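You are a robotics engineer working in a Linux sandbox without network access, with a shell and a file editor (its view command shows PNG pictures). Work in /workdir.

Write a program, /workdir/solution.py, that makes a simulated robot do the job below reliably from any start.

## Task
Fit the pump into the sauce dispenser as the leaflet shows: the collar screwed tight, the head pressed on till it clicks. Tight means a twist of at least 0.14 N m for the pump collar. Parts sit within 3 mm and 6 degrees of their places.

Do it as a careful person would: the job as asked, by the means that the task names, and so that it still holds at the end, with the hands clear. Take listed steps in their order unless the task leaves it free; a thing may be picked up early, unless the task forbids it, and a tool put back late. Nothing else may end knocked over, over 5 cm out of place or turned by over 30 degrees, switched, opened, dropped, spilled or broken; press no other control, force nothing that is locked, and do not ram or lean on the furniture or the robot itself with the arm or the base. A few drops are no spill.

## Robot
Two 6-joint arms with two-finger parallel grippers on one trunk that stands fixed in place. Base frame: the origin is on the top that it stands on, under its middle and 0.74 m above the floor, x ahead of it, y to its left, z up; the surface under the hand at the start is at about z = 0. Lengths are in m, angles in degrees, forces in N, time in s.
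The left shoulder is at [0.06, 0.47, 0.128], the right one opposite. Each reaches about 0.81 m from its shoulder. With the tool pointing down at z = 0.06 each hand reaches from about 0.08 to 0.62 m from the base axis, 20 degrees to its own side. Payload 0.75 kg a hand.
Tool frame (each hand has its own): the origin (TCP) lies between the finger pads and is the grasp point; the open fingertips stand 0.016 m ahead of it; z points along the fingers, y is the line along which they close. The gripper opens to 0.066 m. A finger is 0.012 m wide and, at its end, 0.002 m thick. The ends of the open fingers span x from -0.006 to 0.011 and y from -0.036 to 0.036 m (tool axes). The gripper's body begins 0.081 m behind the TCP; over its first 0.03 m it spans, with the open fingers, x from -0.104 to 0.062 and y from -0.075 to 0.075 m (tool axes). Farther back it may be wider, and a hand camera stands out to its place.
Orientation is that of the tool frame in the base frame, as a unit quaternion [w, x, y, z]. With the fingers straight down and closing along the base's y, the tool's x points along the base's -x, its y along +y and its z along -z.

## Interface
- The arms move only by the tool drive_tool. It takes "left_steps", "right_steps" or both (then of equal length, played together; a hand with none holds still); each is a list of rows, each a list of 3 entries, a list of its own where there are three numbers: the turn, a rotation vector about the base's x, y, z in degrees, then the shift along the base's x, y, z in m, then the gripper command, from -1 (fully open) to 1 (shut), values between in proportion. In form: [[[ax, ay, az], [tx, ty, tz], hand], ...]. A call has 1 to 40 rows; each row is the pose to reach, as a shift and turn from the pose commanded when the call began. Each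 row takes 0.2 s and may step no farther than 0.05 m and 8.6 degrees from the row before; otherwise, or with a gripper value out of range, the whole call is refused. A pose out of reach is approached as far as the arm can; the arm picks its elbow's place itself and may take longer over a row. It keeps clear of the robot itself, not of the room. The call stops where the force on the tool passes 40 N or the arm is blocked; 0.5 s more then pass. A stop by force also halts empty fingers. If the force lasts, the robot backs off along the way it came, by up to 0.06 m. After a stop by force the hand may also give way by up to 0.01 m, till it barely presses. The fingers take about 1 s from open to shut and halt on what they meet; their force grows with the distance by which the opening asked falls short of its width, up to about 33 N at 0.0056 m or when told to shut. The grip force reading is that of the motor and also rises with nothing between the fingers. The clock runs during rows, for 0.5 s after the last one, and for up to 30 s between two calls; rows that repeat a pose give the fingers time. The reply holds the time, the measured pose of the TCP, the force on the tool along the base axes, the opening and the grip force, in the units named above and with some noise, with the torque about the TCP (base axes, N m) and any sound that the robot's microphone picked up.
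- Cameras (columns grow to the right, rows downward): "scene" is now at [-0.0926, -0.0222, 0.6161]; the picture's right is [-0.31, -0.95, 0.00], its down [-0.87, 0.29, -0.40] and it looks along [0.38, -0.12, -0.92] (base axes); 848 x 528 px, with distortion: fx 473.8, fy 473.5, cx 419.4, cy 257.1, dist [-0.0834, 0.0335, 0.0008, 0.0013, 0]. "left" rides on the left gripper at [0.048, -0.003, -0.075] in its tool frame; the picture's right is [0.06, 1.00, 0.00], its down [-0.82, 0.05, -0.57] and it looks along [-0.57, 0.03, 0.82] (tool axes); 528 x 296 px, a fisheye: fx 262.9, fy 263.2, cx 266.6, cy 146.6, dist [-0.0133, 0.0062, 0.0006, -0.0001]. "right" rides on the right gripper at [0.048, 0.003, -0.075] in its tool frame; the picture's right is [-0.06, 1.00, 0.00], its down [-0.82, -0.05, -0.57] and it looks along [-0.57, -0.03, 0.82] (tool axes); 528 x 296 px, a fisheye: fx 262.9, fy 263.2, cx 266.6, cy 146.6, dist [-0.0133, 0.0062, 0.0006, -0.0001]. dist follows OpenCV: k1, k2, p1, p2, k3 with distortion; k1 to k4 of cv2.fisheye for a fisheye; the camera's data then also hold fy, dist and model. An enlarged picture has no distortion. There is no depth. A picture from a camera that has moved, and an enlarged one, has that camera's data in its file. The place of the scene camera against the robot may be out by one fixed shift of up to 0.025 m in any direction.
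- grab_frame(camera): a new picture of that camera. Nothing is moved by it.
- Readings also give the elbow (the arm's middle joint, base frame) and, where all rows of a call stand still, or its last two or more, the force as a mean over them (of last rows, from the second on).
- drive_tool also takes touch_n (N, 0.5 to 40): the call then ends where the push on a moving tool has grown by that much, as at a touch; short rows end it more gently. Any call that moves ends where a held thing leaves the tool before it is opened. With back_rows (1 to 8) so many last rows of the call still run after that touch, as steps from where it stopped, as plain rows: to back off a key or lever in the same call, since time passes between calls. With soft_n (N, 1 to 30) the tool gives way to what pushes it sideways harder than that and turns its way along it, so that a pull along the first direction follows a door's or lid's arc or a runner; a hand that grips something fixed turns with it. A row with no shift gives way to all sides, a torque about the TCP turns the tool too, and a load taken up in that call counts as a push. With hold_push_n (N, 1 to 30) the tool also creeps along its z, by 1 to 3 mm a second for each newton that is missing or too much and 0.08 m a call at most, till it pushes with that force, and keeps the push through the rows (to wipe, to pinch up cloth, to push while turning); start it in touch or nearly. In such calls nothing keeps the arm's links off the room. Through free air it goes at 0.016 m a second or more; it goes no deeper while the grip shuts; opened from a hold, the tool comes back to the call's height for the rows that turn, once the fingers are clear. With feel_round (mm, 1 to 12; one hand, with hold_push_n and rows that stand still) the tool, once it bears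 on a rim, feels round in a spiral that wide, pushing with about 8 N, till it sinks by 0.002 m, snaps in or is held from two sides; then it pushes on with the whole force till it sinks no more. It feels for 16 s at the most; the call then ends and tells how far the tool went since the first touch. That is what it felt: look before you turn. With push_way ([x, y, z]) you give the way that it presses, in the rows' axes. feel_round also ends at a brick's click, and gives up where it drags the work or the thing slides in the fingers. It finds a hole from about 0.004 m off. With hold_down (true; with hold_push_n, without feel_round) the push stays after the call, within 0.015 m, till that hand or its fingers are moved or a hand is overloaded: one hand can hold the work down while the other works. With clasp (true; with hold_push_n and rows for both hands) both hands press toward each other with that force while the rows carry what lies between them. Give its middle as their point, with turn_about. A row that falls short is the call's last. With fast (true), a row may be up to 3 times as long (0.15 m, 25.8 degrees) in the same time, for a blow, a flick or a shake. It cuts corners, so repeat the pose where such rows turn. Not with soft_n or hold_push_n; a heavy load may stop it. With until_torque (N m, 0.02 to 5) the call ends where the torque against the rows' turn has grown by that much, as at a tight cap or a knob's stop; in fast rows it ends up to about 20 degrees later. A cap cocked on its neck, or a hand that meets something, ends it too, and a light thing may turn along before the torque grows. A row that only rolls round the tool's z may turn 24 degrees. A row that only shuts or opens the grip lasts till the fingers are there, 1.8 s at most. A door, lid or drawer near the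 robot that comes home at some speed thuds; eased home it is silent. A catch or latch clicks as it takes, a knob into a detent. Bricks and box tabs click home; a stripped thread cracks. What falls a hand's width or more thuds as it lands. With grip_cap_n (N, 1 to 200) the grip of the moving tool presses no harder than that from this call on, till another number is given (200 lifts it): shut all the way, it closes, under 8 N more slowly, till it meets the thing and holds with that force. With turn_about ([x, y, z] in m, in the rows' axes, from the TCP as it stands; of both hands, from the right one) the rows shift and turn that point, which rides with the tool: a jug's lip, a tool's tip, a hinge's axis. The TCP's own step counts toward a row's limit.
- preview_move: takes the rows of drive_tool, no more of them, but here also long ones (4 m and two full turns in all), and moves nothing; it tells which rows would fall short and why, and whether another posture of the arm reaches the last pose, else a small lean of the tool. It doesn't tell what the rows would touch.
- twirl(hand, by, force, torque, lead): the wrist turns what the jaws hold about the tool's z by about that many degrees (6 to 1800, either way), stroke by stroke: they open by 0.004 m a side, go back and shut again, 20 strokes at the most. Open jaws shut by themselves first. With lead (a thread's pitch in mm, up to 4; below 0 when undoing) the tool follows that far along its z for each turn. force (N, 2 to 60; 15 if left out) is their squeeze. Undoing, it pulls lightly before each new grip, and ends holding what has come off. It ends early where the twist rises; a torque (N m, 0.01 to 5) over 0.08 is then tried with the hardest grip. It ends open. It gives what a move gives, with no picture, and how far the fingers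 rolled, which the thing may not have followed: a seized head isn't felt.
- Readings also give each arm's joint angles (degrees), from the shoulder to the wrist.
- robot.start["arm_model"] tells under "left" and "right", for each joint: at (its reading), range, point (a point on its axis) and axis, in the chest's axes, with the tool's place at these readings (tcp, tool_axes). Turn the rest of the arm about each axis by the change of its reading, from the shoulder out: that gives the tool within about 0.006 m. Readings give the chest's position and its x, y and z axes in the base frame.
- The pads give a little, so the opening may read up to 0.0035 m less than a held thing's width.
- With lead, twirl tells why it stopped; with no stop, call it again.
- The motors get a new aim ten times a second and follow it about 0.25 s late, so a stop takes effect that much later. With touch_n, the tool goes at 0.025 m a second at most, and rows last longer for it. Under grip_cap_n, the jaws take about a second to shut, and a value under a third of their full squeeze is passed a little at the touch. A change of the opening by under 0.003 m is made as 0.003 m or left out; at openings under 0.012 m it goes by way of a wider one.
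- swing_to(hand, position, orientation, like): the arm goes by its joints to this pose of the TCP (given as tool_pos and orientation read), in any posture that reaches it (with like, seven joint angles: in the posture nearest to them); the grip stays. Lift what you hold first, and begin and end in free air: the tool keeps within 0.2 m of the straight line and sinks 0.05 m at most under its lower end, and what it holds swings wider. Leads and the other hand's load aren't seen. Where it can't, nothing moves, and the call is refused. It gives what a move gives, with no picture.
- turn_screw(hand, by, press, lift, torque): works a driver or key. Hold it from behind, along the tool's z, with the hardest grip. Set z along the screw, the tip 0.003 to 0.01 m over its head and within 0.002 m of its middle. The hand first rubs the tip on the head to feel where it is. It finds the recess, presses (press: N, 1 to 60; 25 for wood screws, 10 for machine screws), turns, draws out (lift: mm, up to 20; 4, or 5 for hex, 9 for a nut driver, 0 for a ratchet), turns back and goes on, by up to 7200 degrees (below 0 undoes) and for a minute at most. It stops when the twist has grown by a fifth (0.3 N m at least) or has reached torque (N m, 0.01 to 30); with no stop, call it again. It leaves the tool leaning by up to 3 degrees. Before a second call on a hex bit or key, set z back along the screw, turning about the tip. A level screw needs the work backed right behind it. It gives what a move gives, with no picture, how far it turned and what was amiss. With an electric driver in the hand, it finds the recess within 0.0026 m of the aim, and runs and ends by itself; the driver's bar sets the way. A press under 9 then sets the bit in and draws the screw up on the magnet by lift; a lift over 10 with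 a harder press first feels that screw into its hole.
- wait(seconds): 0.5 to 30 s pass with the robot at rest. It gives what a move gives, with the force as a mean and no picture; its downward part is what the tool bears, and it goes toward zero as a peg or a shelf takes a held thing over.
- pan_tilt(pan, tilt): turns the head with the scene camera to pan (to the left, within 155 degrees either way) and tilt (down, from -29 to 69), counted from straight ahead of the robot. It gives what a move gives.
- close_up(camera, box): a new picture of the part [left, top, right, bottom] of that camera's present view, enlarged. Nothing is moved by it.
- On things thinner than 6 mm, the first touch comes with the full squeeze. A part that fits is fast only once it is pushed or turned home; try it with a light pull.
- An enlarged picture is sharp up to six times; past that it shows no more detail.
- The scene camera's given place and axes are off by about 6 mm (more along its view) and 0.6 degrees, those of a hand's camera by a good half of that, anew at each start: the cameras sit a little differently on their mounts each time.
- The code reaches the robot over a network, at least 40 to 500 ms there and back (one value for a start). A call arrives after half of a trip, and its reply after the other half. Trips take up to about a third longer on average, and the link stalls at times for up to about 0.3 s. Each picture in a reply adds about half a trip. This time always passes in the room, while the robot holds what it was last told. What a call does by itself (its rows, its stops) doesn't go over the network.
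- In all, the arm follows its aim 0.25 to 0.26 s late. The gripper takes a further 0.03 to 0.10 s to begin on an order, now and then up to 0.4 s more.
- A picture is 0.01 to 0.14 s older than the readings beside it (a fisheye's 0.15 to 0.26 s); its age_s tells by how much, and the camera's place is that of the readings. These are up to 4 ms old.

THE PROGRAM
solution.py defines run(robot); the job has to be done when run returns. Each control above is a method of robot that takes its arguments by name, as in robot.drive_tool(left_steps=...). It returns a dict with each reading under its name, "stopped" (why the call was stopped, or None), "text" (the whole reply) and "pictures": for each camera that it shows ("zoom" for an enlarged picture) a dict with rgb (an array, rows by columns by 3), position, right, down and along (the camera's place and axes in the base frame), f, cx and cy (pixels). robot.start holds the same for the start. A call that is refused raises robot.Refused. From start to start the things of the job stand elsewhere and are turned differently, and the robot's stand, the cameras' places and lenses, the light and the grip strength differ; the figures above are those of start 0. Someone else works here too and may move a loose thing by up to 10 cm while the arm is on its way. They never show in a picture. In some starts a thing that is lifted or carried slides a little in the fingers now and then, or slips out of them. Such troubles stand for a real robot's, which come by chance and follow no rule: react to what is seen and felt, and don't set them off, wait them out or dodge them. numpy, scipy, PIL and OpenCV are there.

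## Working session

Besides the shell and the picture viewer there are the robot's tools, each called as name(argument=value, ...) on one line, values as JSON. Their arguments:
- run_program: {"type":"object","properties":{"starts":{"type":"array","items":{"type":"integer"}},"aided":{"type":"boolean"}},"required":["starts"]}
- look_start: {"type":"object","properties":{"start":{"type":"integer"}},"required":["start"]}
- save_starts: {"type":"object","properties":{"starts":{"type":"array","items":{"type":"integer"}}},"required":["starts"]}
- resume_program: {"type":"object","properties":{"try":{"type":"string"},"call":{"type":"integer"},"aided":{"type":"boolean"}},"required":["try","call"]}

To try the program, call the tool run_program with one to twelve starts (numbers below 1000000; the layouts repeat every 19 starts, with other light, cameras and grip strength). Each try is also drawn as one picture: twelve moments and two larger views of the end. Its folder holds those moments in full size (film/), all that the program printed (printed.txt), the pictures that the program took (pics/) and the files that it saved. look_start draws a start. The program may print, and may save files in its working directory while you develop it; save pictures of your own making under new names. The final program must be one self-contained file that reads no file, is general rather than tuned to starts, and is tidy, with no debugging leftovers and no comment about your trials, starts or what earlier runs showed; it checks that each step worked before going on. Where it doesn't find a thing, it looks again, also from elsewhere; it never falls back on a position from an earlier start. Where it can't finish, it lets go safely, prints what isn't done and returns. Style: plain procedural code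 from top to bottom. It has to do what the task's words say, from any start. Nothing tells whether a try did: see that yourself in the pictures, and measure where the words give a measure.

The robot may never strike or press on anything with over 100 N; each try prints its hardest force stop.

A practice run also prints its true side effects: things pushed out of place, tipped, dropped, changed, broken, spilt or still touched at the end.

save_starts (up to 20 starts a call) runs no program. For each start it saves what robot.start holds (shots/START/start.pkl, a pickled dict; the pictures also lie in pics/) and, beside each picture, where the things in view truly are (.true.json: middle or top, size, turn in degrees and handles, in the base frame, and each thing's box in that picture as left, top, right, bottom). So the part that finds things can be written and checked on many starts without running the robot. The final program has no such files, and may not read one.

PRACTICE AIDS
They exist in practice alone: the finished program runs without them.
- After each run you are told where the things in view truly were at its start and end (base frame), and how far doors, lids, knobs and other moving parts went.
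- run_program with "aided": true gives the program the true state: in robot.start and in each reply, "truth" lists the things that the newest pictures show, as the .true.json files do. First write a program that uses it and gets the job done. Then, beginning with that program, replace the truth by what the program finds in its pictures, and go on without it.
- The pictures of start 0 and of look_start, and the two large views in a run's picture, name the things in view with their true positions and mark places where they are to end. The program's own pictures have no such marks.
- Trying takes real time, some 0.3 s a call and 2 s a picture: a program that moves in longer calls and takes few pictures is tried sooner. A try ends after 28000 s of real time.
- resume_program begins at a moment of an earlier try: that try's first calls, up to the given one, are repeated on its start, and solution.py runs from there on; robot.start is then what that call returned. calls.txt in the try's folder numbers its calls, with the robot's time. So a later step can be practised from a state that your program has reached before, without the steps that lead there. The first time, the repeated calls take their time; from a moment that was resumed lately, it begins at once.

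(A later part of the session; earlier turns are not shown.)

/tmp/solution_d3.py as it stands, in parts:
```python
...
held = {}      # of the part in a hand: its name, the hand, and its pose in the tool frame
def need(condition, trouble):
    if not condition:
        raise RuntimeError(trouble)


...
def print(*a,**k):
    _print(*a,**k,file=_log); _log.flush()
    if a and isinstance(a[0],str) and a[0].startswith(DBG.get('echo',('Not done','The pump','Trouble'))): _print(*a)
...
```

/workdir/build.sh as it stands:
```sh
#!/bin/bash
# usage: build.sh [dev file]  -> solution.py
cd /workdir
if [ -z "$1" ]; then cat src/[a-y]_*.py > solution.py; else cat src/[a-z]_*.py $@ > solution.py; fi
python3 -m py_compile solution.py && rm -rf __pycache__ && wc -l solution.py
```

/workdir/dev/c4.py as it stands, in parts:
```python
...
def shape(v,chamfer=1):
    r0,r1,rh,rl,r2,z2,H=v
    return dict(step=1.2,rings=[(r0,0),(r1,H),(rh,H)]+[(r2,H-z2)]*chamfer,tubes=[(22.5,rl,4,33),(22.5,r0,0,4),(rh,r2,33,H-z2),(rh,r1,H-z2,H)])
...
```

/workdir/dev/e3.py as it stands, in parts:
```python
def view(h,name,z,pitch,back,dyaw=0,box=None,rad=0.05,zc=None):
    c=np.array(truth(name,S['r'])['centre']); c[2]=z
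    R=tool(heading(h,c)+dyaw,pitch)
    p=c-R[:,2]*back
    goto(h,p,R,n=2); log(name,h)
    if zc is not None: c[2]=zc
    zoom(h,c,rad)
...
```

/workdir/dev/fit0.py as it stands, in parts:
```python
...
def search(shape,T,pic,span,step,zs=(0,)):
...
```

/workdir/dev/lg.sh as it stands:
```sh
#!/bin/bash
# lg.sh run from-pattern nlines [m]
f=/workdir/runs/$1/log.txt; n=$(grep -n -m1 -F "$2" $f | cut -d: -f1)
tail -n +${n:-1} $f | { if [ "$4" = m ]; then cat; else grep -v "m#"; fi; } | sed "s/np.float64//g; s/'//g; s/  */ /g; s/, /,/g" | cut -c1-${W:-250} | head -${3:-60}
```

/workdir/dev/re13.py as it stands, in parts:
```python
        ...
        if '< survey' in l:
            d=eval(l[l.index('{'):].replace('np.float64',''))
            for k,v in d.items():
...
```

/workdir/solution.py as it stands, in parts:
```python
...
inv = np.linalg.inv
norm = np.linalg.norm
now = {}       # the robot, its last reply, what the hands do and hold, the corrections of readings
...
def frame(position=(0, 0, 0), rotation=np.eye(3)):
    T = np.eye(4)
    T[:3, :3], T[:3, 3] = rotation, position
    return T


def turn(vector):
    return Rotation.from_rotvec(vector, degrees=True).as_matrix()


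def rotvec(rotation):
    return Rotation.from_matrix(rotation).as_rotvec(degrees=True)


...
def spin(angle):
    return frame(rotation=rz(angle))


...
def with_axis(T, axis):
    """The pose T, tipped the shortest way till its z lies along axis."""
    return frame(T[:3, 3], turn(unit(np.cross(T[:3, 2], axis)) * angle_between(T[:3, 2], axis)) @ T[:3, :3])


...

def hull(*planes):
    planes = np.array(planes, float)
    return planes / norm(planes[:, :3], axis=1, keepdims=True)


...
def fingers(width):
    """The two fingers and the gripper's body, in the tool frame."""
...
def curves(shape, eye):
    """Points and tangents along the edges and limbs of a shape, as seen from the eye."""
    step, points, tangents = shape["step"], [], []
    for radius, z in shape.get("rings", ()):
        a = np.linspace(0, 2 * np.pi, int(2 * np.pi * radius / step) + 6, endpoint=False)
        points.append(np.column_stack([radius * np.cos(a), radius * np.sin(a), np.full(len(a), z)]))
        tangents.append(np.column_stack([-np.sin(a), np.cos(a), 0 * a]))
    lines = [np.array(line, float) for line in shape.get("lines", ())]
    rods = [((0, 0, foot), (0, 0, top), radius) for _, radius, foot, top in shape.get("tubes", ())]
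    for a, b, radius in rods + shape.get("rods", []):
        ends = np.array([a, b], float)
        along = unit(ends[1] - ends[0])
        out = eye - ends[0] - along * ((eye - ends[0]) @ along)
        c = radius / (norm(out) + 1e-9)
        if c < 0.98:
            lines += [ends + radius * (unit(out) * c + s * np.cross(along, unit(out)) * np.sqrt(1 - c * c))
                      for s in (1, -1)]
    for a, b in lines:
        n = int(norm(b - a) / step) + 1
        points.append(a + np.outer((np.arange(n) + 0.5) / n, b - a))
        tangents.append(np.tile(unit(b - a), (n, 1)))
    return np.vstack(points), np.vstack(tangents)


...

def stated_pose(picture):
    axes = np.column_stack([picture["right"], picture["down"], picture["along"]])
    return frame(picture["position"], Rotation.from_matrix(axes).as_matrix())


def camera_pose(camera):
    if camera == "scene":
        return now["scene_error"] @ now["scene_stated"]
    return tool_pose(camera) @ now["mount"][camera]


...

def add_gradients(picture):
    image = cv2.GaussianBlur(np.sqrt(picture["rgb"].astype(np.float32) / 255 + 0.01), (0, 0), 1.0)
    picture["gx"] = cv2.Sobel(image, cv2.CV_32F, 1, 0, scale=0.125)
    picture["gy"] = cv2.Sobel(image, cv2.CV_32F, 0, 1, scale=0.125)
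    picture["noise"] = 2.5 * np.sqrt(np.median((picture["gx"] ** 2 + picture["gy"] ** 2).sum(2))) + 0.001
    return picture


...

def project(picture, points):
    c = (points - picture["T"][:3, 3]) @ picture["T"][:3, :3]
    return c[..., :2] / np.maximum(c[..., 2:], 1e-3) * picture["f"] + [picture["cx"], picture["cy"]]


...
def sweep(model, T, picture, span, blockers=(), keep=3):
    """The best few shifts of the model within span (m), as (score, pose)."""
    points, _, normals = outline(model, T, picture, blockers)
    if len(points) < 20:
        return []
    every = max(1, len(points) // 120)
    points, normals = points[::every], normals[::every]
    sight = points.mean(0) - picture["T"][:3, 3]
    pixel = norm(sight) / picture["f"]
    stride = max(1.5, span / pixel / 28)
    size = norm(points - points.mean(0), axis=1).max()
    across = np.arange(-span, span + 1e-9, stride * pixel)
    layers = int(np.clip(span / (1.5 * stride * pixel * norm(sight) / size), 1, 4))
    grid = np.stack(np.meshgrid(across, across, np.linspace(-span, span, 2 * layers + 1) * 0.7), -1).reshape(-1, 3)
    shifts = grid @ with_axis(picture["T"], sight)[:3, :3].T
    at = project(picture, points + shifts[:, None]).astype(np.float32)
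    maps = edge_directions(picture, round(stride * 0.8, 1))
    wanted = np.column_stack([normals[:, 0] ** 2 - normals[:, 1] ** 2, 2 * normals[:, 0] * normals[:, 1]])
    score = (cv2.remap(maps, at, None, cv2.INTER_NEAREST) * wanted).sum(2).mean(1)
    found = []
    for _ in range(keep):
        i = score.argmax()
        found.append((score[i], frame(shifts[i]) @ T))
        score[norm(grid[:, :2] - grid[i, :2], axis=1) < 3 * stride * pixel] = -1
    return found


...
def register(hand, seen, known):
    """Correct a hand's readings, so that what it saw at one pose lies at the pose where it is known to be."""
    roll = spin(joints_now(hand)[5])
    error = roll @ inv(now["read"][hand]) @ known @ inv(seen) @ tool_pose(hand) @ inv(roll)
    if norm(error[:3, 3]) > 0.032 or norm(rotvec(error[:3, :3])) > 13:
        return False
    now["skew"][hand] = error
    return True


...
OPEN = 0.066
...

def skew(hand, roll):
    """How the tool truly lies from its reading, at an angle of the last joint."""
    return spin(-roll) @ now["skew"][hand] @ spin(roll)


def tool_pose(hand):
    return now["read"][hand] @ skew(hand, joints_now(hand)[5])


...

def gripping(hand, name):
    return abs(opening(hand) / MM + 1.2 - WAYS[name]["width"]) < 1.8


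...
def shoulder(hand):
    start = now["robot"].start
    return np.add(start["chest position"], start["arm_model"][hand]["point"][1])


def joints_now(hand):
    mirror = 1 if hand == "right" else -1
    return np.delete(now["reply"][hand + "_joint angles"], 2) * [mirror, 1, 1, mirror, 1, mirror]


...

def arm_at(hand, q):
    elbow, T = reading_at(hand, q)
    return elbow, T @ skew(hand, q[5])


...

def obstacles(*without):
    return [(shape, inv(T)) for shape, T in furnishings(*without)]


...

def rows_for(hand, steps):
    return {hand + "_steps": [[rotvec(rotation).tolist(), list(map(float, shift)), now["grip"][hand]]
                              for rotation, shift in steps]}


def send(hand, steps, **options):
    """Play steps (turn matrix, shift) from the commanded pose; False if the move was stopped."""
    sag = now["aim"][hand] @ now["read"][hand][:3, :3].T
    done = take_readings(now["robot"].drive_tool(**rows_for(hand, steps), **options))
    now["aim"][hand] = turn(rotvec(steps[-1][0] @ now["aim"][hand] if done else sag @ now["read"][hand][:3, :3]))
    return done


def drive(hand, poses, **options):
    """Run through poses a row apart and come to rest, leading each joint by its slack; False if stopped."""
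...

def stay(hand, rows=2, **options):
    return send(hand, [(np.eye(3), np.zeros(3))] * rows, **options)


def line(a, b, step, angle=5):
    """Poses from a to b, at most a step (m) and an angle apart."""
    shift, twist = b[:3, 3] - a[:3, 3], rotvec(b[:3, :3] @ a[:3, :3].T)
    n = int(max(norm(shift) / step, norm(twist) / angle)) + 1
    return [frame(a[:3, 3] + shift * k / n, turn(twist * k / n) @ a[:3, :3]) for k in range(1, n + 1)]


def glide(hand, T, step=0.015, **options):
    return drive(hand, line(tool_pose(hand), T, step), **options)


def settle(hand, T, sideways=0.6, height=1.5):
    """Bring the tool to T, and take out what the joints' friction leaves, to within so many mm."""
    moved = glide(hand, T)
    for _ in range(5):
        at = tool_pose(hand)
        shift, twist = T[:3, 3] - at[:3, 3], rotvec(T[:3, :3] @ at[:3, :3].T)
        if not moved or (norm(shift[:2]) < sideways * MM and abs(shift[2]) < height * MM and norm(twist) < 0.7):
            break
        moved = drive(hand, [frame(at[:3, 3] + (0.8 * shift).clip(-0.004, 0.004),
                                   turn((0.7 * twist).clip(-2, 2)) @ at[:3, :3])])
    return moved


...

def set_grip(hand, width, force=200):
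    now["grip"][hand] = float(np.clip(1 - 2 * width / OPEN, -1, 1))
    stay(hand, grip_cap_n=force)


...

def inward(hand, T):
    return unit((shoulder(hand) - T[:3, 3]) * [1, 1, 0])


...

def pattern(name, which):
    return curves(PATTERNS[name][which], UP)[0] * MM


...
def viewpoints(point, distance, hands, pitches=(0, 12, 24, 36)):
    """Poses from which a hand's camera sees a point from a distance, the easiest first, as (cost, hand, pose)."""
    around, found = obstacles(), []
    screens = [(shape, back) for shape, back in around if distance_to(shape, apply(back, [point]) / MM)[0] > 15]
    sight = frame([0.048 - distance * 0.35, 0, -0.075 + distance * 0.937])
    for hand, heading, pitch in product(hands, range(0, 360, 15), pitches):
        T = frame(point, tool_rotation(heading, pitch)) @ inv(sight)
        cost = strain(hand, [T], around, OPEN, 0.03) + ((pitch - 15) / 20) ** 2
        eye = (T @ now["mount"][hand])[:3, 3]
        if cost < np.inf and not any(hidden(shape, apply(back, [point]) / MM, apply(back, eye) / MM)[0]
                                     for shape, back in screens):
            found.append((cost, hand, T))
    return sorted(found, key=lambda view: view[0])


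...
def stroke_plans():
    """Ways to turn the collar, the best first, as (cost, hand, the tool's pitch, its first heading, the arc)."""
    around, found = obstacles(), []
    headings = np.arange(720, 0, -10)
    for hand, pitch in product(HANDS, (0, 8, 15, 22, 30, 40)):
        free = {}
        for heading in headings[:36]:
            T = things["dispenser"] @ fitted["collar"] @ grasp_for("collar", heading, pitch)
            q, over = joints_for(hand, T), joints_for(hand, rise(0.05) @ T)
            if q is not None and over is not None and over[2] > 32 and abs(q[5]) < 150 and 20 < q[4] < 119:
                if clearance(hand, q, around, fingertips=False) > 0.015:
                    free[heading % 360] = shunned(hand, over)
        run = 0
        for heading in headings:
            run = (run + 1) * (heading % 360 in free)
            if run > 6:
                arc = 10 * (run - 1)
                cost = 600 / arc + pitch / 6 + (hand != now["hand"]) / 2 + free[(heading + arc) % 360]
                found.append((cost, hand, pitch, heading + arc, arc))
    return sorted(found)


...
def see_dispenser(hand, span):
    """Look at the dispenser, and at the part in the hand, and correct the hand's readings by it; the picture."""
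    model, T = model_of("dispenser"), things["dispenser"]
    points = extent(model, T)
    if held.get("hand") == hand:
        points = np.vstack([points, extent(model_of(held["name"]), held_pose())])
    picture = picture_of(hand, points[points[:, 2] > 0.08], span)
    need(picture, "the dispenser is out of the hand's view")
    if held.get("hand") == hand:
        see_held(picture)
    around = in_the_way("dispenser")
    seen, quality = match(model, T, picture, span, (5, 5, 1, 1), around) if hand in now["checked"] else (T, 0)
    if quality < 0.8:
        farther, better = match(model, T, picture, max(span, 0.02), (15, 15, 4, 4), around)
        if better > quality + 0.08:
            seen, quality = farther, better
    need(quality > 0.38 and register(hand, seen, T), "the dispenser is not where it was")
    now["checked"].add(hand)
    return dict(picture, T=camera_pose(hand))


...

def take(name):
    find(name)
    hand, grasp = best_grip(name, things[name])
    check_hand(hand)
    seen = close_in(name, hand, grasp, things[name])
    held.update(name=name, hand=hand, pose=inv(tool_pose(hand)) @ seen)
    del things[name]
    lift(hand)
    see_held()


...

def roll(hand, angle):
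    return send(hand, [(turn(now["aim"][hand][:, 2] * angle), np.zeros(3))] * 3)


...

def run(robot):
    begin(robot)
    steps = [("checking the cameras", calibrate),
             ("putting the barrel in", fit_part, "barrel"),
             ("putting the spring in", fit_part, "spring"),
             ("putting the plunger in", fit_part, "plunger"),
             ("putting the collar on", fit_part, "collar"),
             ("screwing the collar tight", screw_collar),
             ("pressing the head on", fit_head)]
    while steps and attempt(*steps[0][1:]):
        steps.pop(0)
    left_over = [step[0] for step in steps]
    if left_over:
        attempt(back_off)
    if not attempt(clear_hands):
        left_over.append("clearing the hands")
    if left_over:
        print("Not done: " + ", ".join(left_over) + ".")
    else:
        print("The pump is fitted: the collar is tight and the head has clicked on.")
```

```bash
cd /workdir && python3 - <<'EOF'
from dev.ed import *
sub(A,'''[np.array(line, float) for line in shape.get("lines", ())]''','''[np.array(ends, float) for ends in shape.get("lines", ())]''')
sub(A,'''def hull(*planes):
''','''def hull(*planes):
    """A convex solid, from planes (a, b, c, d) that keep it within a x + b y + c z < d."""
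''')
sub(B,'''    sight = points.mean(0) - picture["T"][:3, 3]
    pixel = norm(sight) / picture["f"]''','''    ray = points.mean(0) - picture["T"][:3, 3]
    pixel = norm(ray) / picture["f"]''')
sub(B,'''pixel * norm(sight) / size''','''pixel * norm(ray) / size''')
sub(B,'''with_axis(picture["T"], sight)''','''with_axis(picture["T"], ray)''')
sub(B,'''    roll = spin(joints_now(hand)[5])
    error = roll @ inv(now["read"][hand]) @ known @ inv(seen) @ tool_pose(hand) @ inv(roll)''','''    wrist = spin(joints_now(hand)[5])
    error = wrist @ inv(now["read"][hand]) @ known @ inv(seen) @ tool_pose(hand) @ inv(wrist)''')
sub(B,'''def stated_pose(picture):
''','''def stated_pose(picture):
    """A camera's pose as its picture gives it: x right, y down, z along the view."""
''')
sub(B,'''def camera_pose(camera):
''','''def camera_pose(camera):
    """A camera's pose with the corrections found so far."""
''')
sub(B,'''def add_gradients(picture):
''','''def add_gradients(picture):
    """Give a picture the gradients of its three colours, and the level of their noise."""
''')
sub(B,'''def project(picture, points):
''','''def project(picture, points):
    """Where points lie in an enlarged picture."""
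''')
sub(C,'''def skew(hand, roll):''','''def skew(hand, angle):''')
sub(C,'''spin(-roll) @ now["skew"][hand] @ spin(roll)''','''spin(-angle) @ now["skew"][hand] @ spin(angle)''')
sub(C,'''def tool_pose(hand):
''','''def tool_pose(hand):
    """Where the tool truly is."""
''')
sub(C,'''def gripping(hand, name):
''','''def gripping(hand, name):
    """Whether the fingers stand as wide as the part is, less what the pads give."""
''')
sub(C,'''def joints_now(hand):
''','''def joints_now(hand):
    """The angles of the six joints that move, counted alike for both arms."""
''')
sub(C,'''def arm_at(hand, q):
''','''def arm_at(hand, q):
    """The elbow's place and the tool's true pose at six joint angles."""
''')
sub(C,'''def obstacles(*without):
''','''def obstacles(*without):
    """The furnishings as (shape, inverse pose)."""
''')
sub(C,'''def rows_for(hand, steps):
''','''def rows_for(hand, steps):
    """Steps (turn matrix, shift) as the robot takes them."""
''')
sub(C,'''def stay(hand, rows=2, **options):
    return send(hand, [(np.eye(3), np.zeros(3))] * rows, **options)


''','')
sub(C,'''def set_grip(hand, width, force=200):
    now["grip"][hand] = float(np.clip(1 - 2 * width / OPEN, -1, 1))
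    stay(hand, grip_cap_n=force)''','''def set_grip(hand, width, force=200):
    """Move the fingers to a width (m), squeezing with no more than a force (N)."""
    now["grip"][hand] = float(np.clip(1 - 2 * width / OPEN, -1, 1))
    send(hand, [(np.eye(3), np.zeros(3))] * 2, grip_cap_n=force)''')
sub(C,'''    shift, twist = b[:3, 3] - a[:3, 3], rotvec(b[:3, :3] @ a[:3, :3].T)
    n = int(max(norm(shift) / step, norm(twist) / angle)) + 1
    return [frame(a[:3, 3] + shift * k / n, turn(twist * k / n) @ a[:3, :3]) for k in range(1, n + 1)]''','''    shift, swing = b[:3, 3] - a[:3, 3], rotvec(b[:3, :3] @ a[:3, :3].T)
    n = int(max(norm(shift) / step, norm(swing) / angle)) + 1
    return [frame(a[:3, 3] + shift * k / n, turn(swing * k / n) @ a[:3, :3]) for k in range(1, n + 1)]''')
sub(C,'''def glide(hand, T, step=0.015, **options):
    return drive(hand, line(tool_pose(hand), T, step), **options)''','''def glide(hand, T, step=0.015):
    """Move the tool straight to T."""
    return drive(hand, line(tool_pose(hand), T, step))''')
sub(C,'''        shift, twist = T[:3, 3] - at[:3, 3]''','''        shift, swing = T[:3, 3] - at[:3, 3]''')
sub(C,'''and norm(twist) < 0.7''','''and norm(swing) < 0.7''')
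sub(C,'''(0.7 * twist)''','''(0.7 * swing)''')
sub(C,'''def inward(hand, T):
''','''def inward(hand, T):
    """The level direction from T to the hand's shoulder."""
''')
sub(D,'''    sight = frame([0.048''','''    target = frame([0.048''')
sub(D,'''@ inv(sight)''','''@ inv(target)''')
sub(D,'''def pattern(name, which):
''','''def pattern(name, which):
    """The points (m) of a thing's first or second pattern."""
''')
sub(P,'''        run = 0
        for heading in headings:
            run = (run + 1) * (heading % 360 in free)
            if run > 6:
                arc = 10 * (run - 1)''','''        in_a_row = 0
        for heading in headings:
            in_a_row = (in_a_row + 1) * (heading % 360 in free)
            if in_a_row > 6:
                arc = 10 * (in_a_row - 1)''')
sub(F,'''def take(name):
''','''def take(name):
    """Pick a part up, and see how it lies in the fingers."""
''')
sub(F,'''def roll(hand, angle):
''','''def roll(hand, angle):
    """Turn the command by an angle about the tool's z; False if stopped."""
''')
sub(F,'''    """Look at the dispenser, and at the part in the hand, and correct the hand's readings by it; the picture."""
''','''    """Look at the dispenser, and at the part in the hand, and correct the hand's readings by it."""
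''')
sub(F,'''    now["checked"].add(hand)
    return dict(picture, T=camera_pose(hand))
''','''    now["checked"].add(hand)
''')
sub(G,'''def run(robot):
''','''def run(robot):
    """Do the steps in the leaflet's order, as far as they work, and end with the hands clear."""
''')
EOF
grep -n "= see_dispenser\|stay(\|glide(" src/[a-y]*.py | cut -c1-150; ./build.sh; awk 'length>120{print FILENAME": "FNR}' solution.py; python3 -c "
import ast,builtins
t=ast.parse(open('solution.py').read())
top={n.name for n in t.body if isinstance(n,ast.FunctionDef)}|{x.id for n in t.body if isinstance(n,ast.Assign) for x in ast.walk(n) if isinstance(x,ast.Name) and isinstance(x.ctx,ast.Store)}|set(dir(builtins))|{'np','cv2','Rotation','product'}
for n in t.body:
    if isinstance(n,ast.FunctionDef):
        S={x.id for x in ast.walk(n) if isinstance(x,ast.Name) and isinstance(x.ctx,ast.Store)}|{x.arg for x in ast.walk(n) if isinstance(x,ast.arg)}|{x.name for x in ast.walk(n) if isinstance(x,(ast.FunctionDef,ast.ExceptHandler))}
        L={x.id for x in ast.walk(n) if isinstance(x,ast.Name) and isinstance(x.ctx,ast.Load)}
        if L-S-top: print(n.name,L-S-top)
"
```

```text
src/c_arm.py:187:def glide(hand, T, step=0.015):
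src/c_arm.py:194:    moved = glide(hand, T)
src/f_steps.py:149:    glide(hand, tool_pose(hand) @ rise(-0.05), 0.012)
src/f_steps.py:332:    glide(hand, rise(0.05) @ tool_pose(hand), 0.012)
src/f_steps.py:367:        glide(hand, gripped @ rise(-0.05), 0.012)
1592 solution.py
```

```bash
cd /workdir && cat > dev/d4.py <<'EOF'


_centre=centre
def centre(height,yaw):
    _centre(height,yaw)
    need(held['name']!=('barrel' if now['robot'].start['pictures']['scene']['rgb'].sum()%2 else 'spring'),'planted failure')
EOF
./build.sh dev/d4.py
```

```text
1677 solution.py
```

run_program(starts=[3,10], aided=true)

```text
start 3: the program ran to its end; ended at 327 s after 243 calls; force stops 0; side effects: none; picture: runs/046_start3/film.png
truly, at the start (base frame, m): sauce dispenser middle [0.2, -0.08, 0.06], turned 157.0 degrees; pump barrel middle [0.296, 0.26, 0.056], turned 175.0 degrees; pump spring middle [0.309, 0.144, 0.046], turned -66.0 degrees; pump plunger middle [0.333, 0.089, 0.055], turned -66.0 degrees; pump collar middle [0.345, -0.256, 0.019], turned 42.0 degrees; pump head middle [0.356, -0.386, 0.012], turned -18.0 degrees; pump parts block middle [0.309, 0.144, 0.018], turned -66.0 degrees; pump leaflet middle [0.529, 0.182, 0.133], turned -97.0 degrees
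truly, at the end (base frame, m): sauce dispenser middle [0.202, -0.083, 0.06], turned 155.0 degrees; pump barrel middle [0.165, 0.14, 0.056], turned 165.0 degrees; pump spring middle [0.309, 0.144, 0.046], turned -65.0 degrees; pump plunger middle [0.334, 0.09, 0.055], turned -65.0 degrees; pump collar middle [0.345, -0.256, 0.019], turned 42.0 degrees; pump head middle [0.356, -0.386, 0.012], turned -18.0 degrees
Trouble: planted failure.
Trouble: planted failure.
Trouble: the barrel has slipped out of the fingers.
Trouble: the barrel does not show clearly in the fingers.
Trouble: the barrel has to be taken anew.
Trouble: planted failure.
Not done: putting the barrel in, putting the spring in, putting the plunger in, putting the collar on, screwing the collar tight, pressing the head on.

start 10: the program ran to its end; ended at 469 s after 260 calls; force stops 0; side effects: none; picture: runs/046_start10/film.png
truly, at the start (base frame, m): sauce dispenser middle [0.227, -0.015, 0.06], turned 89.0 degrees; pump barrel middle [0.099, 0.305, 0.056], turned -109.0 degrees; pump spring middle [0.145, 0.204, 0.046], turned -73.0 degrees; pump plunger middle [0.163, 0.146, 0.055], turned -73.0 degrees; pump collar middle [0.433, -0.099, 0.019], turned 45.0 degrees; pump head middle [0.152, -0.208, 0.012], turned -10.0 degrees; pump leaflet middle [0.395, 0.337, 0.133], turned -99.0 degrees; pump parts block middle [0.145, 0.204, 0.018], turned -73.0 degrees
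truly, at the end (base frame, m): sauce dispenser middle [0.227, -0.015, 0.06], turned 89.0 degrees; pump barrel middle [0.227, -0.015, 0.084], turned -140.0 degrees; pump spring middle [0.145, 0.204, 0.046], turned -73.0 degrees; pump plunger middle [0.163, 0.146, 0.055], turned -73.0 degrees; pump collar middle [0.433, -0.099, 0.019], turned 45.0 degrees; pump head middle [0.152, -0.208, 0.012], turned -10.0 degrees; pump leaflet middle [0.395, 0.337, 0.133], turned -99.0 degrees
Trouble: planted failure.
Trouble: planted failure.
Trouble: planted failure.
Trouble: the barrel is not to be found.
Trouble: the barrel is not to be found.
Trouble: the barrel is not to be found.
Not done: putting the barrel in, putting the spring in, putting the plunger in, putting the collar on, screwing the collar tight, pressing the head on.
```

```bash
cd /workdir && W=230 dev/lg.sh 046_start10 "Trouble" 60 | grep -v "bear_down" | cut -c1-230
```

```text
Trouble: planted failure.
> back_off [] call 57 t=78 real=149
> fit_part [barrel] call 58 t=81 real=153
 < survey [] {leaflet: [395.9,335.4,0.0,-99],dispenser: [228.0,-17.2,0.0,88],block: [147.4,202.4,0.0,106],collar: [433.7,-103.0,0.0,0],head: [155.6,-182.9,0.0,-9],plunger: [164.3,145.0,26.0,106],spring: [147.4,202.5,26.0,106]}
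> bring [barrel] call 67 t=86 real=181
 < see_dispenser [left,0.025] rel [32.3,35.9,125.0] tilt [0.2 1.1] yaw -60.1 skew [6.8,8.1,4.3] [-0.1 3.2 3.5] p [190.3,16.7,248.0] F [-2.8,12.0,-5.4] tw -0.025 w 30.4/33 q6 34 TRUTH [[0.191,0.018,0.182],-81.0,2,[0.125,0.239]]
 < see_dispenser [left,0.005] rel [-0.5,-0.3,85.0] tilt [0.1 0.2] yaw -60.0 skew [6.3,7.8,3.8] [-0.1 3.1 3.5] p [227.3,-17.3,208.0] F [1.0,-1.6,5.5] tw 0.013 w 30.4/33 q6 30 TRUTH [[0.227,-0.016,0.142],-80.0,1,[0.085,0.198]]
Trouble: planted failure.
> back_off [] call 78 t=109 real=214
> fit_part [barrel] call 79 t=112 real=218
 < survey [] {leaflet: [396.0,335.4,0.0,-99],dispenser: [228.0,-17.2,0.0,88],block: [147.4,202.4,0.0,106],collar: [433.7,-103.0,0.0,0],head: [155.6,-182.9,0.0,-9],plunger: [164.3,145.0,26.0,106],spring: [147.4,202.5,26.0,106]}
> bring [barrel] call 88 t=117 real=245
 < see_dispenser [left,0.025] rel [39.6,-8.0,131.6] tilt [ 0.2 -0.5] yaw -120.2 skew [4.6,8.3,1.4] [-0.4 2.9 3.4] p [237.9,22.2,258.9] F [-5.7,13.1,-7.4] tw -0.033 w 30.4/33 q6 -36 TRUTH [[0.237,0.024,0.188],-141.0,1,[0.131,0.244]
 < see_dispenser [left,0.005] rel [1.4,-0.4,84.0] tilt [-0.6 -0.2] yaw -120.0 skew [5.3,9.1,1.9] [-0.1 2.9 3.4] p [228.5,-16.7,211.8] F [0.7,-1.5,-5.1] tw 0.020 w 30.4/33 q6 -34 TRUTH [[0.228,-0.014,0.141],-140.0,0,[0.085,0.197]]
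 < see_dispenser [left,0.005] rel [0.5,0.0,83.7] tilt [-0.3 -0. ] yaw -120.2 skew [5.8,8.9,1.9] [-0.2 3. 3.4] p [227.7,-16.7,211.6] F [7.5,-19.2,5.6] tw 0.012 w 30.4/33 q6 -34 TRUTH [[0.227,-0.015,0.14],-141.0,0,[0.084,0.196]]
Trouble: planted failure.
> back_off [] call 99 t=141 real=282
 call 100 drive_tool stopped in row 5 (left hand): the held thing left the tool; the commanded pose is now the measured one {stopped in row 5 (left hand): the held thing left the tool; the commanded pose is now the measured one}
> fit_part [barrel] call 100 t=145 real=288
 < survey [] {leaflet: [395.9,335.4,0.0,-99],dispenser: [228.1,-17.2,0.0,88],block: [147.4,202.4,0.0,106],collar: [433.7,-103.0,0.0,0],head: [155.6,-182.9,0.0,-9],plunger: [164.3,145.0,26.0,106],spring: [147.4,202.5,26.0,106]}
> bring [barrel] call 115 t=149 real=330
> set_down [] call 115 t=149 real=330
> take [barrel] call 115 t=149 real=330
> check_hand [right] call 115 t=149 real=330
 < see_dispenser [right,0.03] skew [1.3,1.3,-2.9] [-0.6 -0.7 1.5] p [211.2,-70.9,268.2] F [-3.9,-9.1,-4.6] tw -0.011 w 66.0/0 q6 -7
> check_hand [left] call 121 t=173 real=348
 < see_dispenser [left,0.03] skew [6.1,8.1,4.4] [0.3 3.3 3.6] p [168.2,-6.2,262.0] F [-1.5,14.4,-4.9] tw -0.040 w 0.0/24 q6 68
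> check_hand [right] call 128 t=189 real=371
> check_hand [left] call 131 t=199 real=383
> check_hand [right] call 136 t=209 real=398
> check_hand [left] call 141 t=217 real=413
> check_hand [right] call 144 t=227 real=422
> check_hand [left] call 148 t=232 real=432
> check_hand [right] call 151 t=241 real=442
Trouble: the barrel is not to be found.
> back_off [] call 154 t=251 real=454
> fit_part [barrel] call 155 t=253 real=456
 < survey [] {leaflet: [396.0,335.4,0.0,-99],dispenser: [228.1,-17.2,0.0,88],block: [147.4,202.4,0.0,106],collar: [433.7,-103.0,0.0,0],head: [155.6,-182.9,0.0,-9],plunger: [164.3,145.0,26.0,106],spring: [147.4,202.5,26.0,106]}
> bring [barrel] call 170 t=258 real=503
> take [barrel] call 170 t=258 real=503
> check_hand [right] call 170 t=258 real=503
> check_hand [left] call 173 t=277 real=512
 < see_dispenser [left,0.03] skew [5.7,7.8,4.2] [0.2 3.3 3.6] p [170.9,-7.1,264.0] F [-2.1,15.5,-7.3] tw -0.052 w 66.0/0 q6 67
> check_hand [right] call 180 t=292 real=534
> check_hand [left] call 183 t=304 real=545
> check_hand [right] call 188 t=313 real=562
> check_hand [left] call 193 t=323 real=578
> check_hand [right] call 196 t=332 real=587
> check_hand [left] call 200 t=338 real=597
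> check_hand [right] call 203 t=347 real=606
Trouble: the barrel is not to be found.
> back_off [] call 206 t=357 real=618
> fit_part [barrel] call 207 t=359 real=620
 < survey [] {leaflet: [396.0,335.4,0.0,-99],dispenser: [228.1,-17.2,0.0,88],block: [147.4,202.4,0.0,106],collar: [433.7,-103.0,0.0,0],head: [155.6,-182.9,0.0,-9],plunger: [164.3,145.0,26.0,106],spring: [147.4,202.5,26.0,106]}
> bring [barrel] call 221 t=364 real=661
> take [barrel] call 221 t=364 real=661
> check_hand [right] call 221 t=364 real=661
> check_hand [left] call 225 t=383 real=672
 < see_dispenser [left,0.03] skew [6.2,7.9,4.0] [0.2 3.3 3.6] p [174.0,-7.1,264.6] F [-1.6,12.4,-5.6] tw -0.058 w 66.0/0 q6 67
> check_hand [right] call 232 t=399 real=695
```

```bash
cd /workdir && W=230 dev/lg.sh 046_start3 "Trouble" 60 | grep -v "bear_down" | cut -c1-230
```

```text
Trouble: planted failure.
> back_off [] call 51 t=62 real=122
> fit_part [barrel] call 53 t=66 real=129
 < survey [] {leaflet: [529.4,184.4,0.0,-97],dispenser: [201.5,-80.1,0.0,157],block: [309.5,144.6,0.0,-66],collar: [347.5,-256.5,0.0,0],head: [368.6,-362.0,0.0,-16],plunger: [334.1,89.9,26.0,-66],spring: [309.4,144.7,26.0,-66]}
> bring [barrel] call 62 t=71 real=154
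 < see_dispenser [left,0.025] rel [14.6,-43.5,133.7] tilt [-2.3 1.5] yaw 149.5 skew [0.0,9.3,-3.4] [ 0.4 1.8 -3. ] p [208.2,-35.6,250.0] F [-4.6,12.7,-5.5] tw 0.013 w 30.7/33 q6 -30 TRUTH [[0.202,-0.038,0.189],119.0,1,[0.132,0.245
 < see_dispenser [left,0.005] rel [1.5,-0.7,76.8] tilt [1.3 1. ] yaw 149.8 skew [0.9,4.8,-1.7] [-0.6 1. -2.4] p [197.5,-76.8,198.2] F [0.3,-2.4,2.7] tw -0.040 w 30.4/32 q6 -29 TRUTH [[0.198,-0.079,0.133],117.0,1,[0.076,0.19]]
 < see_dispenser [left,0.005] rel [0.6,-0.5,82.5] tilt [-0.1 0.2] yaw 150.0 skew [1.4,4.8,-1.9] [-0.7 0.9 -2.3] p [201.7,-76.8,204.0] F [4.5,-18.2,4.6] tw -0.009 w 30.4/33 q6 -30 TRUTH [[0.2,-0.08,0.139],117.0,0,[0.082,0.195]]
Trouble: planted failure.
> back_off [] call 83 t=102 real=208
> fit_part [barrel] call 85 t=106 real=215
 < survey [] {leaflet: [529.4,184.4,0.0,-97],dispenser: [201.5,-80.1,0.0,157],block: [309.5,144.6,0.0,-66],collar: [347.5,-256.5,0.0,0],head: [368.6,-362.0,0.0,-16],plunger: [334.1,89.9,26.0,-66],spring: [309.4,144.7,26.0,-66]}
> bring [barrel] call 94 t=112 real=241
 call 95 drive_tool stopped in row 19 (left hand): the held thing left the tool; the commanded pose is now the measured one {heard: thud,stopped in row 19 (left hand): the held thing left the tool; the commanded pose is now the me
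 travel FAILED left [163.2,-51.0,262.4] p [265.9,27.7,275.6] F [-0.5,0.5,-0.7] tw -0.007 w 0.0/24 q6 37
Trouble: the barrel has slipped out of the fingers.
> back_off [] call 95 t=122 real=250
> fit_part [barrel] call 96 t=124 real=252
 < survey [] {leaflet: [529.4,184.5,0.0,-96],dispenser: [201.5,-80.1,0.0,157],block: [309.5,144.6,0.0,-66],collar: [347.5,-256.5,0.0,0],head: [368.6,-362.0,0.0,-16],plunger: [334.1,89.9,26.0,-66],spring: [309.4,144.7,26.0,-66],bar
> bring [barrel] call 110 t=128 real=285
> set_down [] call 110 t=128 real=285
> take [barrel] call 110 t=128 real=285
 < within_reach [right] True
 < best_grip [barrel] (right,65,[51.0,52.0,51.0,32.0,89.0,130.0])
> check_hand [right] call 111 t=128 real=287
 < see_dispenser [right,0.03] skew [-0.7,3.3,-2.1] [-1.6 -1.1 -2.4] p [185.3,-132.6,269.0] F [0.7,1.2,4.8] tw -0.008 w 65.9/0 q6 -7
 < close_in [barrel,right] err [2.3,-9.6,-0.4] [ 1. -1.9 -0.5] p [318.8,8.4,22.5] F [9.2,-3.0,21.1] tw 0.108 w 31.4/33 q6 132
Trouble: the barrel does not show clearly in the fingers.
> back_off [] call 148 t=185 real=360
> fit_part [barrel] call 150 t=190 real=370
 < survey [] {leaflet: [529.5,184.6,0.0,-96],dispenser: [203.0,-82.6,0.0,155],block: [310.0,145.1,0.0,-65],collar: [347.5,-256.5,0.0,0],head: [368.5,-361.8,0.0,-16],plunger: [334.6,90.3,26.0,-66],spring: [309.7,145.0,26.0,-66]}
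> bring [barrel] call 159 t=195 real=399
> set_down [] call 159 t=195 real=399
 < lower [right] err [-2.9,1.8,8.6] p [360.5,-150.4,116.9] F [-0.4,0.0,0.4] tw 0.206 w 29.4/33 q6 -123
> let_go [right,barrel] call 169 t=218 real=434
Trouble: the barrel has to be taken anew.
> back_off [] call 172 t=223 real=439
> fit_part [barrel] call 176 t=227 real=444
 < survey [] {leaflet: [529.5,184.5,0.0,-96],dispenser: [203.0,-82.7,0.0,155],block: [310.0,145.0,0.0,-65],collar: [347.5,-256.5,0.0,0],head: [368.6,-362.0,0.0,-16],plunger: [334.6,90.2,26.0,-66],spring: [309.7,145.0,26.0,-66],bar
> bring [barrel] call 193 t=233 real=494
> take [barrel] call 193 t=233 real=494
 < within_reach [right] True
 < best_grip [barrel] (right,45,[16.0,40.0,77.0,32.0,86.0,54.0])
> check_hand [right] call 194 t=233 real=497
 < see_dispenser [right,0.03] skew [-0.2,3.2,-1.8] [-1.6 -1.1 -2.4] p [185.7,-137.8,267.3] F [0.7,-0.7,2.5] tw -0.011 w 65.9/0 q6 -4
 < close_in [barrel,right] err [0.4,-0.2,-0.8] [0.3 0.2 0.4] p [455.6,-246.8,26.7] F [2.5,0.4,4.3] tw -0.002 w 30.7/33 q6 53
 < see_dispenser [right,0.025] rel [-57.4,84.4,149.9] tilt [1.6 0. ] yaw -60.6 skew [-1.2,3.2,-3.7] [-1.4 -1.4 -2.2] p [217.1,-186.7,264.4] F [7.4,4.8,4.2] tw 0.040 w 30.7/33 q6 -63 TRUTH [[0.217,-0.182,0.205],-159.0,1,[0.149,0.26
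 < see_dispenser [right,0.005] rel [-1.4,-0.4,84.2] tilt [-0.1 -0.5] yaw -60.3 skew [-3.1,2.0,-2.6] [-1.1 -1.1 -1.5] p [205.3,-86.8,198.7] F [-0.1,0.7,-7.0] tw -0.052 w 30.7/33 q6 -60 TRUTH [[0.204,-0.083,0.14],-159.0,0,[0.084,0.1
 < see_dispenser [right,0.005] rel [-0.4,0.5,82.5] tilt [0. 0.] yaw -60.0 skew [-3.2,2.3,-2.6] [-1.2 -1. -1.6] p [203.4,-88.0,196.9] F [0.6,-1.4,3.7] tw -0.016 w 30.7/33 q6 -61 TRUTH [[0.202,-0.083,0.138],-159.0,1,[0.082,0.195]]
Trouble: planted failure.
 < attempt [barrel] (False,)
> back_off [] call 224 t=292 real=578
 < attempt [] (True,)
> set_down [] call 225 t=295 real=583
```

```bash
cd /workdir && for r in 046_start10 046_start3; do echo $r; grep -n "barr q\|close_in\|Trouble\|left the tool\|> back_off" runs/$r/log.txt | grep -v scene | sed 's/np.float64//g; s/  */ /g' | cut -c1-150 | head -28; done; python3 -m dev.re8 o 030 032 037 038 042 045 | head -70
```

```text
046_start10
22: m#13 left barr q 0.64 d [-0.4, -3.3, 0.5] rot [-0.2, -0.4, -0.0] t=32 (0.9s)
23: m#14 left barr q 0.62 d [-0.5, -0.3, -0.1] rot [-0.1, -0.0, -0.0] t=35 (0.9s)
24: m#15 left barr q 0.61 d [0.1, 0.2, -0.3] rot [0.1, 0.0, 0.0] t=39 (0.7s)
25: < close_in ['barrel', 'left'] err [0.7, -0.0, -0.4] [-0. -0.1 -0.3] p [100.9, 299.6, 115.6] F [-0.3, 5.1, -0.1] tw 0.003 w 30.4/33 q6 9
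26: m#16 left barr q 0.52 d [-0.3, -0.7, 0.2] rot [-0.2, 0.3, -0.0] t=45 (0.6s)
27: m#17 left barr q 0.56 d [-0.1, 0.3, -0.8] rot [0.7, 0.2, -0.0] t=49 (0.5s)
30: m#19 left barr q 0.59 d [-0.2, 0.4, -0.0] rot [0.2, 0.1, -0.0] t=63 (0.4s)
33: m#21 left barr q 0.58 d [0.0, -0.0, 0.0] rot [-0.0, -0.0, 0.0] t=72 (0.4s)
36: m#23 left barr q 0.59 d [0.1, 0.0, -0.1] rot [0.0, -0.0, 0.0] t=78 (0.4s)
39:Trouble: planted failure.
40:> back_off [] call 57 t=78 real=149
51: m#32 left barr q 0.45 d [2.8, -2.6, -6.8] rot [-1.2, -1.3, -0.1] t=97 (0.5s)
54: m#34 left barr q 0.56 d [-0.0, 0.0, -0.1] rot [0.0, 0.0, 0.0] t=109 (0.4s)
57:Trouble: planted failure.
58:> back_off [] call 78 t=109 real=214
69: m#43 left barr q 0.54 d [-0.3, -1.2, -4.3] rot [-1.0, 0.2, 0.1] t=128 (0.5s)
72: m#45 left barr q 0.52 d [0.1, 0.7, -0.4] rot [0.7, -0.1, 0.0] t=138 (0.4s)
76: m#48 left barr q 0.50 d [-0.0, 0.0, -0.1] rot [0.1, 0.0, -0.0] t=141 (0.4s)
80:Trouble: planted failure.
81:> back_off [] call 99 t=141 real=282
82: call 100 drive_tool stopped in row 5 (left hand): the held thing left the tool; the commanded pose is now the measured one {'stopped in row 5 (lef
104: m#65 right barr q 0.09 d [-1.5, 1.9, 0.1] rot [-0.1, 0.1, 0.6] t=173 (0.5s)
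105: m#66 right barr q 0.07 d [1.2, 2.6, -0.5] rot [-2.2, -0.1, -0.8] t=173 (0.8s)
109: m#68 left barr q 0.00 d [0.0, 0.0, 0.0] rot [0.0, 0.0, 0.0] t=189 (0.0s)
110: m#69 left barr q 0.00 d [0.0, 0.0, 0.0] rot [0.0, 0.0, 0.0] t=189 (0.0s)
113: m#70 left barr q 0.00 d [0.0, 0.0, 0.0] rot [0.0, 0.0, 0.0] t=209 (0.0s)
114: m#71 left barr q 0.00 d [0.0, 0.0, 0.0] rot [0.0, 0.0, 0.0] t=209 (0.0s)
116: m#72 right barr q 0.12 d [18.2, 14.5, 10.0] rot [-0.8, 1.1, -0.0] t=217 (0.8s)
046_start3
22: m#13 left barr q 0.67 d [0.1, 1.7, 1.4] rot [-0.5, -0.3, 0.0] t=28 (0.6s)
23: m#14 left barr q 0.67 d [0.0, 0.7, -0.0] rot [0.1, 0.1, -0.0] t=32 (0.7s)
24: m#15 left barr q 0.61 d [0.5, 0.2, 0.4] rot [0.0, -0.2, 0.0] t=35 (0.6s)
25: < close_in ['barrel', 'left'] err [-0.2, 0.5, 0.2] [ 0.1 -0.5 0.2] p [295.2, 265.2, 117.6] F [2.0, -2.3, -0.3] tw -0.033 w 30.7/33 q6 -9
26: m#16 left barr q 0.53 d [-0.1, -0.3, 0.1] rot [0.0, -0.1, 0.0] t=39 (0.7s)
27: m#17 left barr q 0.53 d [0.2, -0.3, -0.8] rot [0.5, 0.2, 0.0] t=42 (0.4s)
30: m#19 left barr q 0.61 d [-0.5, 0.9, 0.3] rot [0.3, 0.2, -0.0] t=56 (0.4s)
34: m#22 left barr q 0.59 d [-0.1, -0.0, -0.0] rot [-0.0, 0.1, -0.0] t=62 (0.4s)
38:Trouble: planted failure.
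39:> back_off [] call 51 t=62 real=122
50: m#32 left barr q 0.62 d [0.3, -0.4, -0.1] rot [-0.2, -0.1, -0.0] t=81 (0.4s)
53: m#34 left barr q 0.62 d [0.4, 1.9, -5.1] rot [0.8, -0.2, 0.0] t=96 (0.5s)
57: m#37 left barr q 0.64 d [-0.1, 0.1, -0.0] rot [0.1, 0.0, -0.0] t=102 (0.5s)
61:Trouble: planted failure.
62:> back_off [] call 83 t=102 real=208
73: call 95 drive_tool stopped in row 19 (left hand): the held thing left the tool; the commanded pose is now the measured one {'heard': 'thud', 'stop
75:Trouble: the barrel has slipped out of the fingers.
76:> back_off [] call 95 t=122 real=250
99: m#60 right barr q 0.51 d [1.3, -0.9, -0.6] rot [-0.2, -0.1, -0.6] t=151 (0.8s)
100: m#61 right barr q 0.52 d [-0.9, -0.1, -0.2] rot [-0.0, 0.0, 0.2] t=154 (0.9s)
101: m#62 right barr q 0.48 d [0.9, 0.2, 1.3] rot [0.9, 0.2, -0.7] t=162 (0.8s)
102: m#63 right barr q 0.47 d [-0.0, 0.0, 0.4] rot [0.3, 0.1, -0.0] t=169 (0.8s)
103: m#64 right barr q 0.53 d [-0.8, -0.7, -1.5] rot [-1.0, -0.2, 0.7] t=176 (0.6s)
104: < close_in ['barrel', 'right'] err [2.3, -9.6, -0.4] [ 1. -1.9 -0.5] p [318.8, 8.4, 22.5] F [9.2, -3.0, 21.1] tw 0.108 w 31.4/33 q6 132
105: m#65 right barr q 0.10 d [-0.1, 2.3, -2.6] rot [1.6, 0.5, 0.9] t=185 (1.1s)
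106: m#66 right barr q 0.14 d [-0.4, 2.6, 3.1] rot [5.6, 1.6, 0.7] t=185 (0.9s)
107:Trouble: the barrel does not show clearly in the fingers.
108:> back_off [] call 148 t=185 real=360
030_start25 barrel across [-0.3  0.8  0.7] along [-1.8 -2.3 -2.2] tilt [0. 1. 1.]
030_start31 barrel across [-0.4  0.9  0.8] along [-1.7 -2.3 -4.5] tilt [0. 1. 1.]
030_start32 barrel across [0.6 0.8 0.7] along [-2.7 -2.8 -2.8] tilt [1. 1. 1.]
032_start58 barrel across [-0.3 -0.2 -0.3] along [-1.9 -2.  -2. ] tilt [1. 1. 1.]
032_start60 barrel across [1.9 2.3 1.7] along [-2.7 -3.  -2.6] tilt [1. 1. 1.]
032_start60 head across [0.7 1.  1. ] along [-0.1 -1.1 -1. ] tilt [0. 5. 6.]
032_start64 plunger across [0.5 0.8 0.7] along [2.1 1.7 1.8] tilt [1. 1. 1.]
032_start65 barrel across [0.4 0.5 0.4] along [-2.4 -2.6 -2.5] tilt [1. 1. 1.]
032_start67 barrel across [0.8 0.7 0.9] along [-0.9 -5.5 -5.5] tilt [1. 1. 1.]
037_start58 barrel across [0.4 0.9 0.9] along [-5.7 -6.1 -6.1] tilt [1. 1. 1.]
037_start64 barrel across [-0.4 -0.   0. ] along [ 0.4 -2.3 -2.3] tilt [0. 2. 1.]
037_start65 head across [-0.2  0.2  0.3] along [-2.1 -2.6 -2.6] tilt [0. 2. 2.]
037_start69 head across [-0.8 -0.  -0.2] along [-0.  -0.4 -0.3] tilt [0. 3. 4.]
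037_start74 head across [-0.9 -1.1 -1. ] along [-2.1 -1.9 -2.1] tilt [0. 0. 0.]
037_start75 barrel across [0.4 0.7 0.5] along [-6.5 -6.8 -6.6] tilt [0. 0. 1.]
038_start76 head across [-0.1  1.   1. ] along [-0.3 -6.5 -6.4] tilt [ 4. 12. 12.]
038_start79 plunger across [0.3 0.3 0.4] along [ 0.2 -3.6 -3.6] tilt [0. 0. 0.]
038_start80 plunger across [0.  0.3 0.3] along [-3.7 -5.3 -5.2] tilt [0. 0. 0.]
038_start83 barrel across [0.7 1.  0.8] along [-5.2 -5.6 -5.4] tilt [0. 1. 0.]
038_start83 head across [ 0.  -0.1 -0.5] along [ 0.3 -1.1 -2.2] tilt [0. 4. 8.]
038_start86 plunger across [-0.1 -0.1 -0.1] along [2.3 2.3 2.3] tilt [1. 1. 1.]
042_start106 barrel across [-2.  -0.7 -1. ] along [-1.6 -2.3 -2.1] tilt [0. 0. 0.]
042_start108 collar across [-0.2 -0.  -0.1] along [-2.5 -2.6 -2.6] tilt [0. 0. 0.]
042_start108 head across [2.5 3.  3. ] along [-1.8 -2.5 -2.6] tilt [1. 1. 1.]
042_start109 barrel across [0.3 0.3 0.3] along [-0.6 -2.3 -2.3] tilt [1. 1. 1.]
042_start110 barrel across [-0.3  1.   0.6] along [-1.8 -2.5 -2.2] tilt [0. 1. 1.]
045_start112 head across [-0.6 -0.9 -0.9] along [-1.  -1.8 -1.8] tilt [0. 3. 4.]
045_start115 head across [ 0.4 -0.2 -0.2] along [-2.  -4.3 -4.4] tilt [5. 8. 9.]
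045_start117 collar across [0.6 0.6 0.9] along [-0.1 -0.1 -3.8] tilt [0. 0. 2.]
```

```bash
cd /workdir && grep -n "holding(\|held.clear\|held.get\|if held" src/[a-y]*.py | cut -c1-170; python3 - <<'EOF'
import glob,re,numpy as np
a=[]
for f in glob.glob('/workdir/runs/0[34]*/log.txt'):
    if f.split('/')[-2][:3] in('039','041','046'): continue
    for l in open(f):
        m=re.search(r"close_in \['(\w+)'.*err \[(.*?)\]",l)
        if m:
            e=np.abs(np.array(m.group(2).split(','),float)); a.append(e)
            if e.max()>3.2: print(f,m.group(1),e)
print(len(a),np.percentile(a,[50,90,99,100],axis=0))
EOF
```

```text
src/b_vision.py:195:    if held and held["name"] not in without:
src/c_arm.py:48:def holding(hand=None):
src/c_arm.py:50:    if held and opening(held["hand"]) < 0.004:
src/c_arm.py:51:        held.clear()
src/c_arm.py:279:        load = extent(model_of(held["name"]), held["pose"])[::20] if holding(hand) else None
src/d_search.py:153:        if name not in fitted and not (holding() and name == held["name"]):
src/d_search.py:176:    return [hand for hand in HANDS if not holding(hand)]
src/f_steps.py:25:    need(holding(), "the part has slipped out of the fingers")
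src/f_steps.py:45:    if held.get("hand") == hand:
src/f_steps.py:49:    if held.get("hand") == hand:
src/f_steps.py:128:    if held and "dispenser" in things and offset(held_pose(), 0)[0] < 40:
src/f_steps.py:148:    held.clear()
src/f_steps.py:184:    for T in free_places(held["hand"], inv(held["pose"]))[:3] if holding() else ():
src/f_steps.py:186:        if travel(hand, rise(0.045) @ goal) and holding():
src/f_steps.py:191:        if not holding():
src/f_steps.py:199:    if not holding():
src/f_steps.py:207:    need(holding(), f"the {name} has slipped out of the fingers")
src/g_run.py:34:    if not holding():
src/g_run.py:64:    need(not holding(), "there is no place to set the part down")
/workdir/runs/042_start103/log.txt spring [2.6 0.3 5.5]
/workdir/runs/032_start67/log.txt collar [3.3 0.  1.6]
408 [[0.8   0.6   0.6  ]
 [1.9   1.4   1.8  ]
 [2.993 2.1   2.5  ]
 [3.3   2.8   5.5  ]]
```

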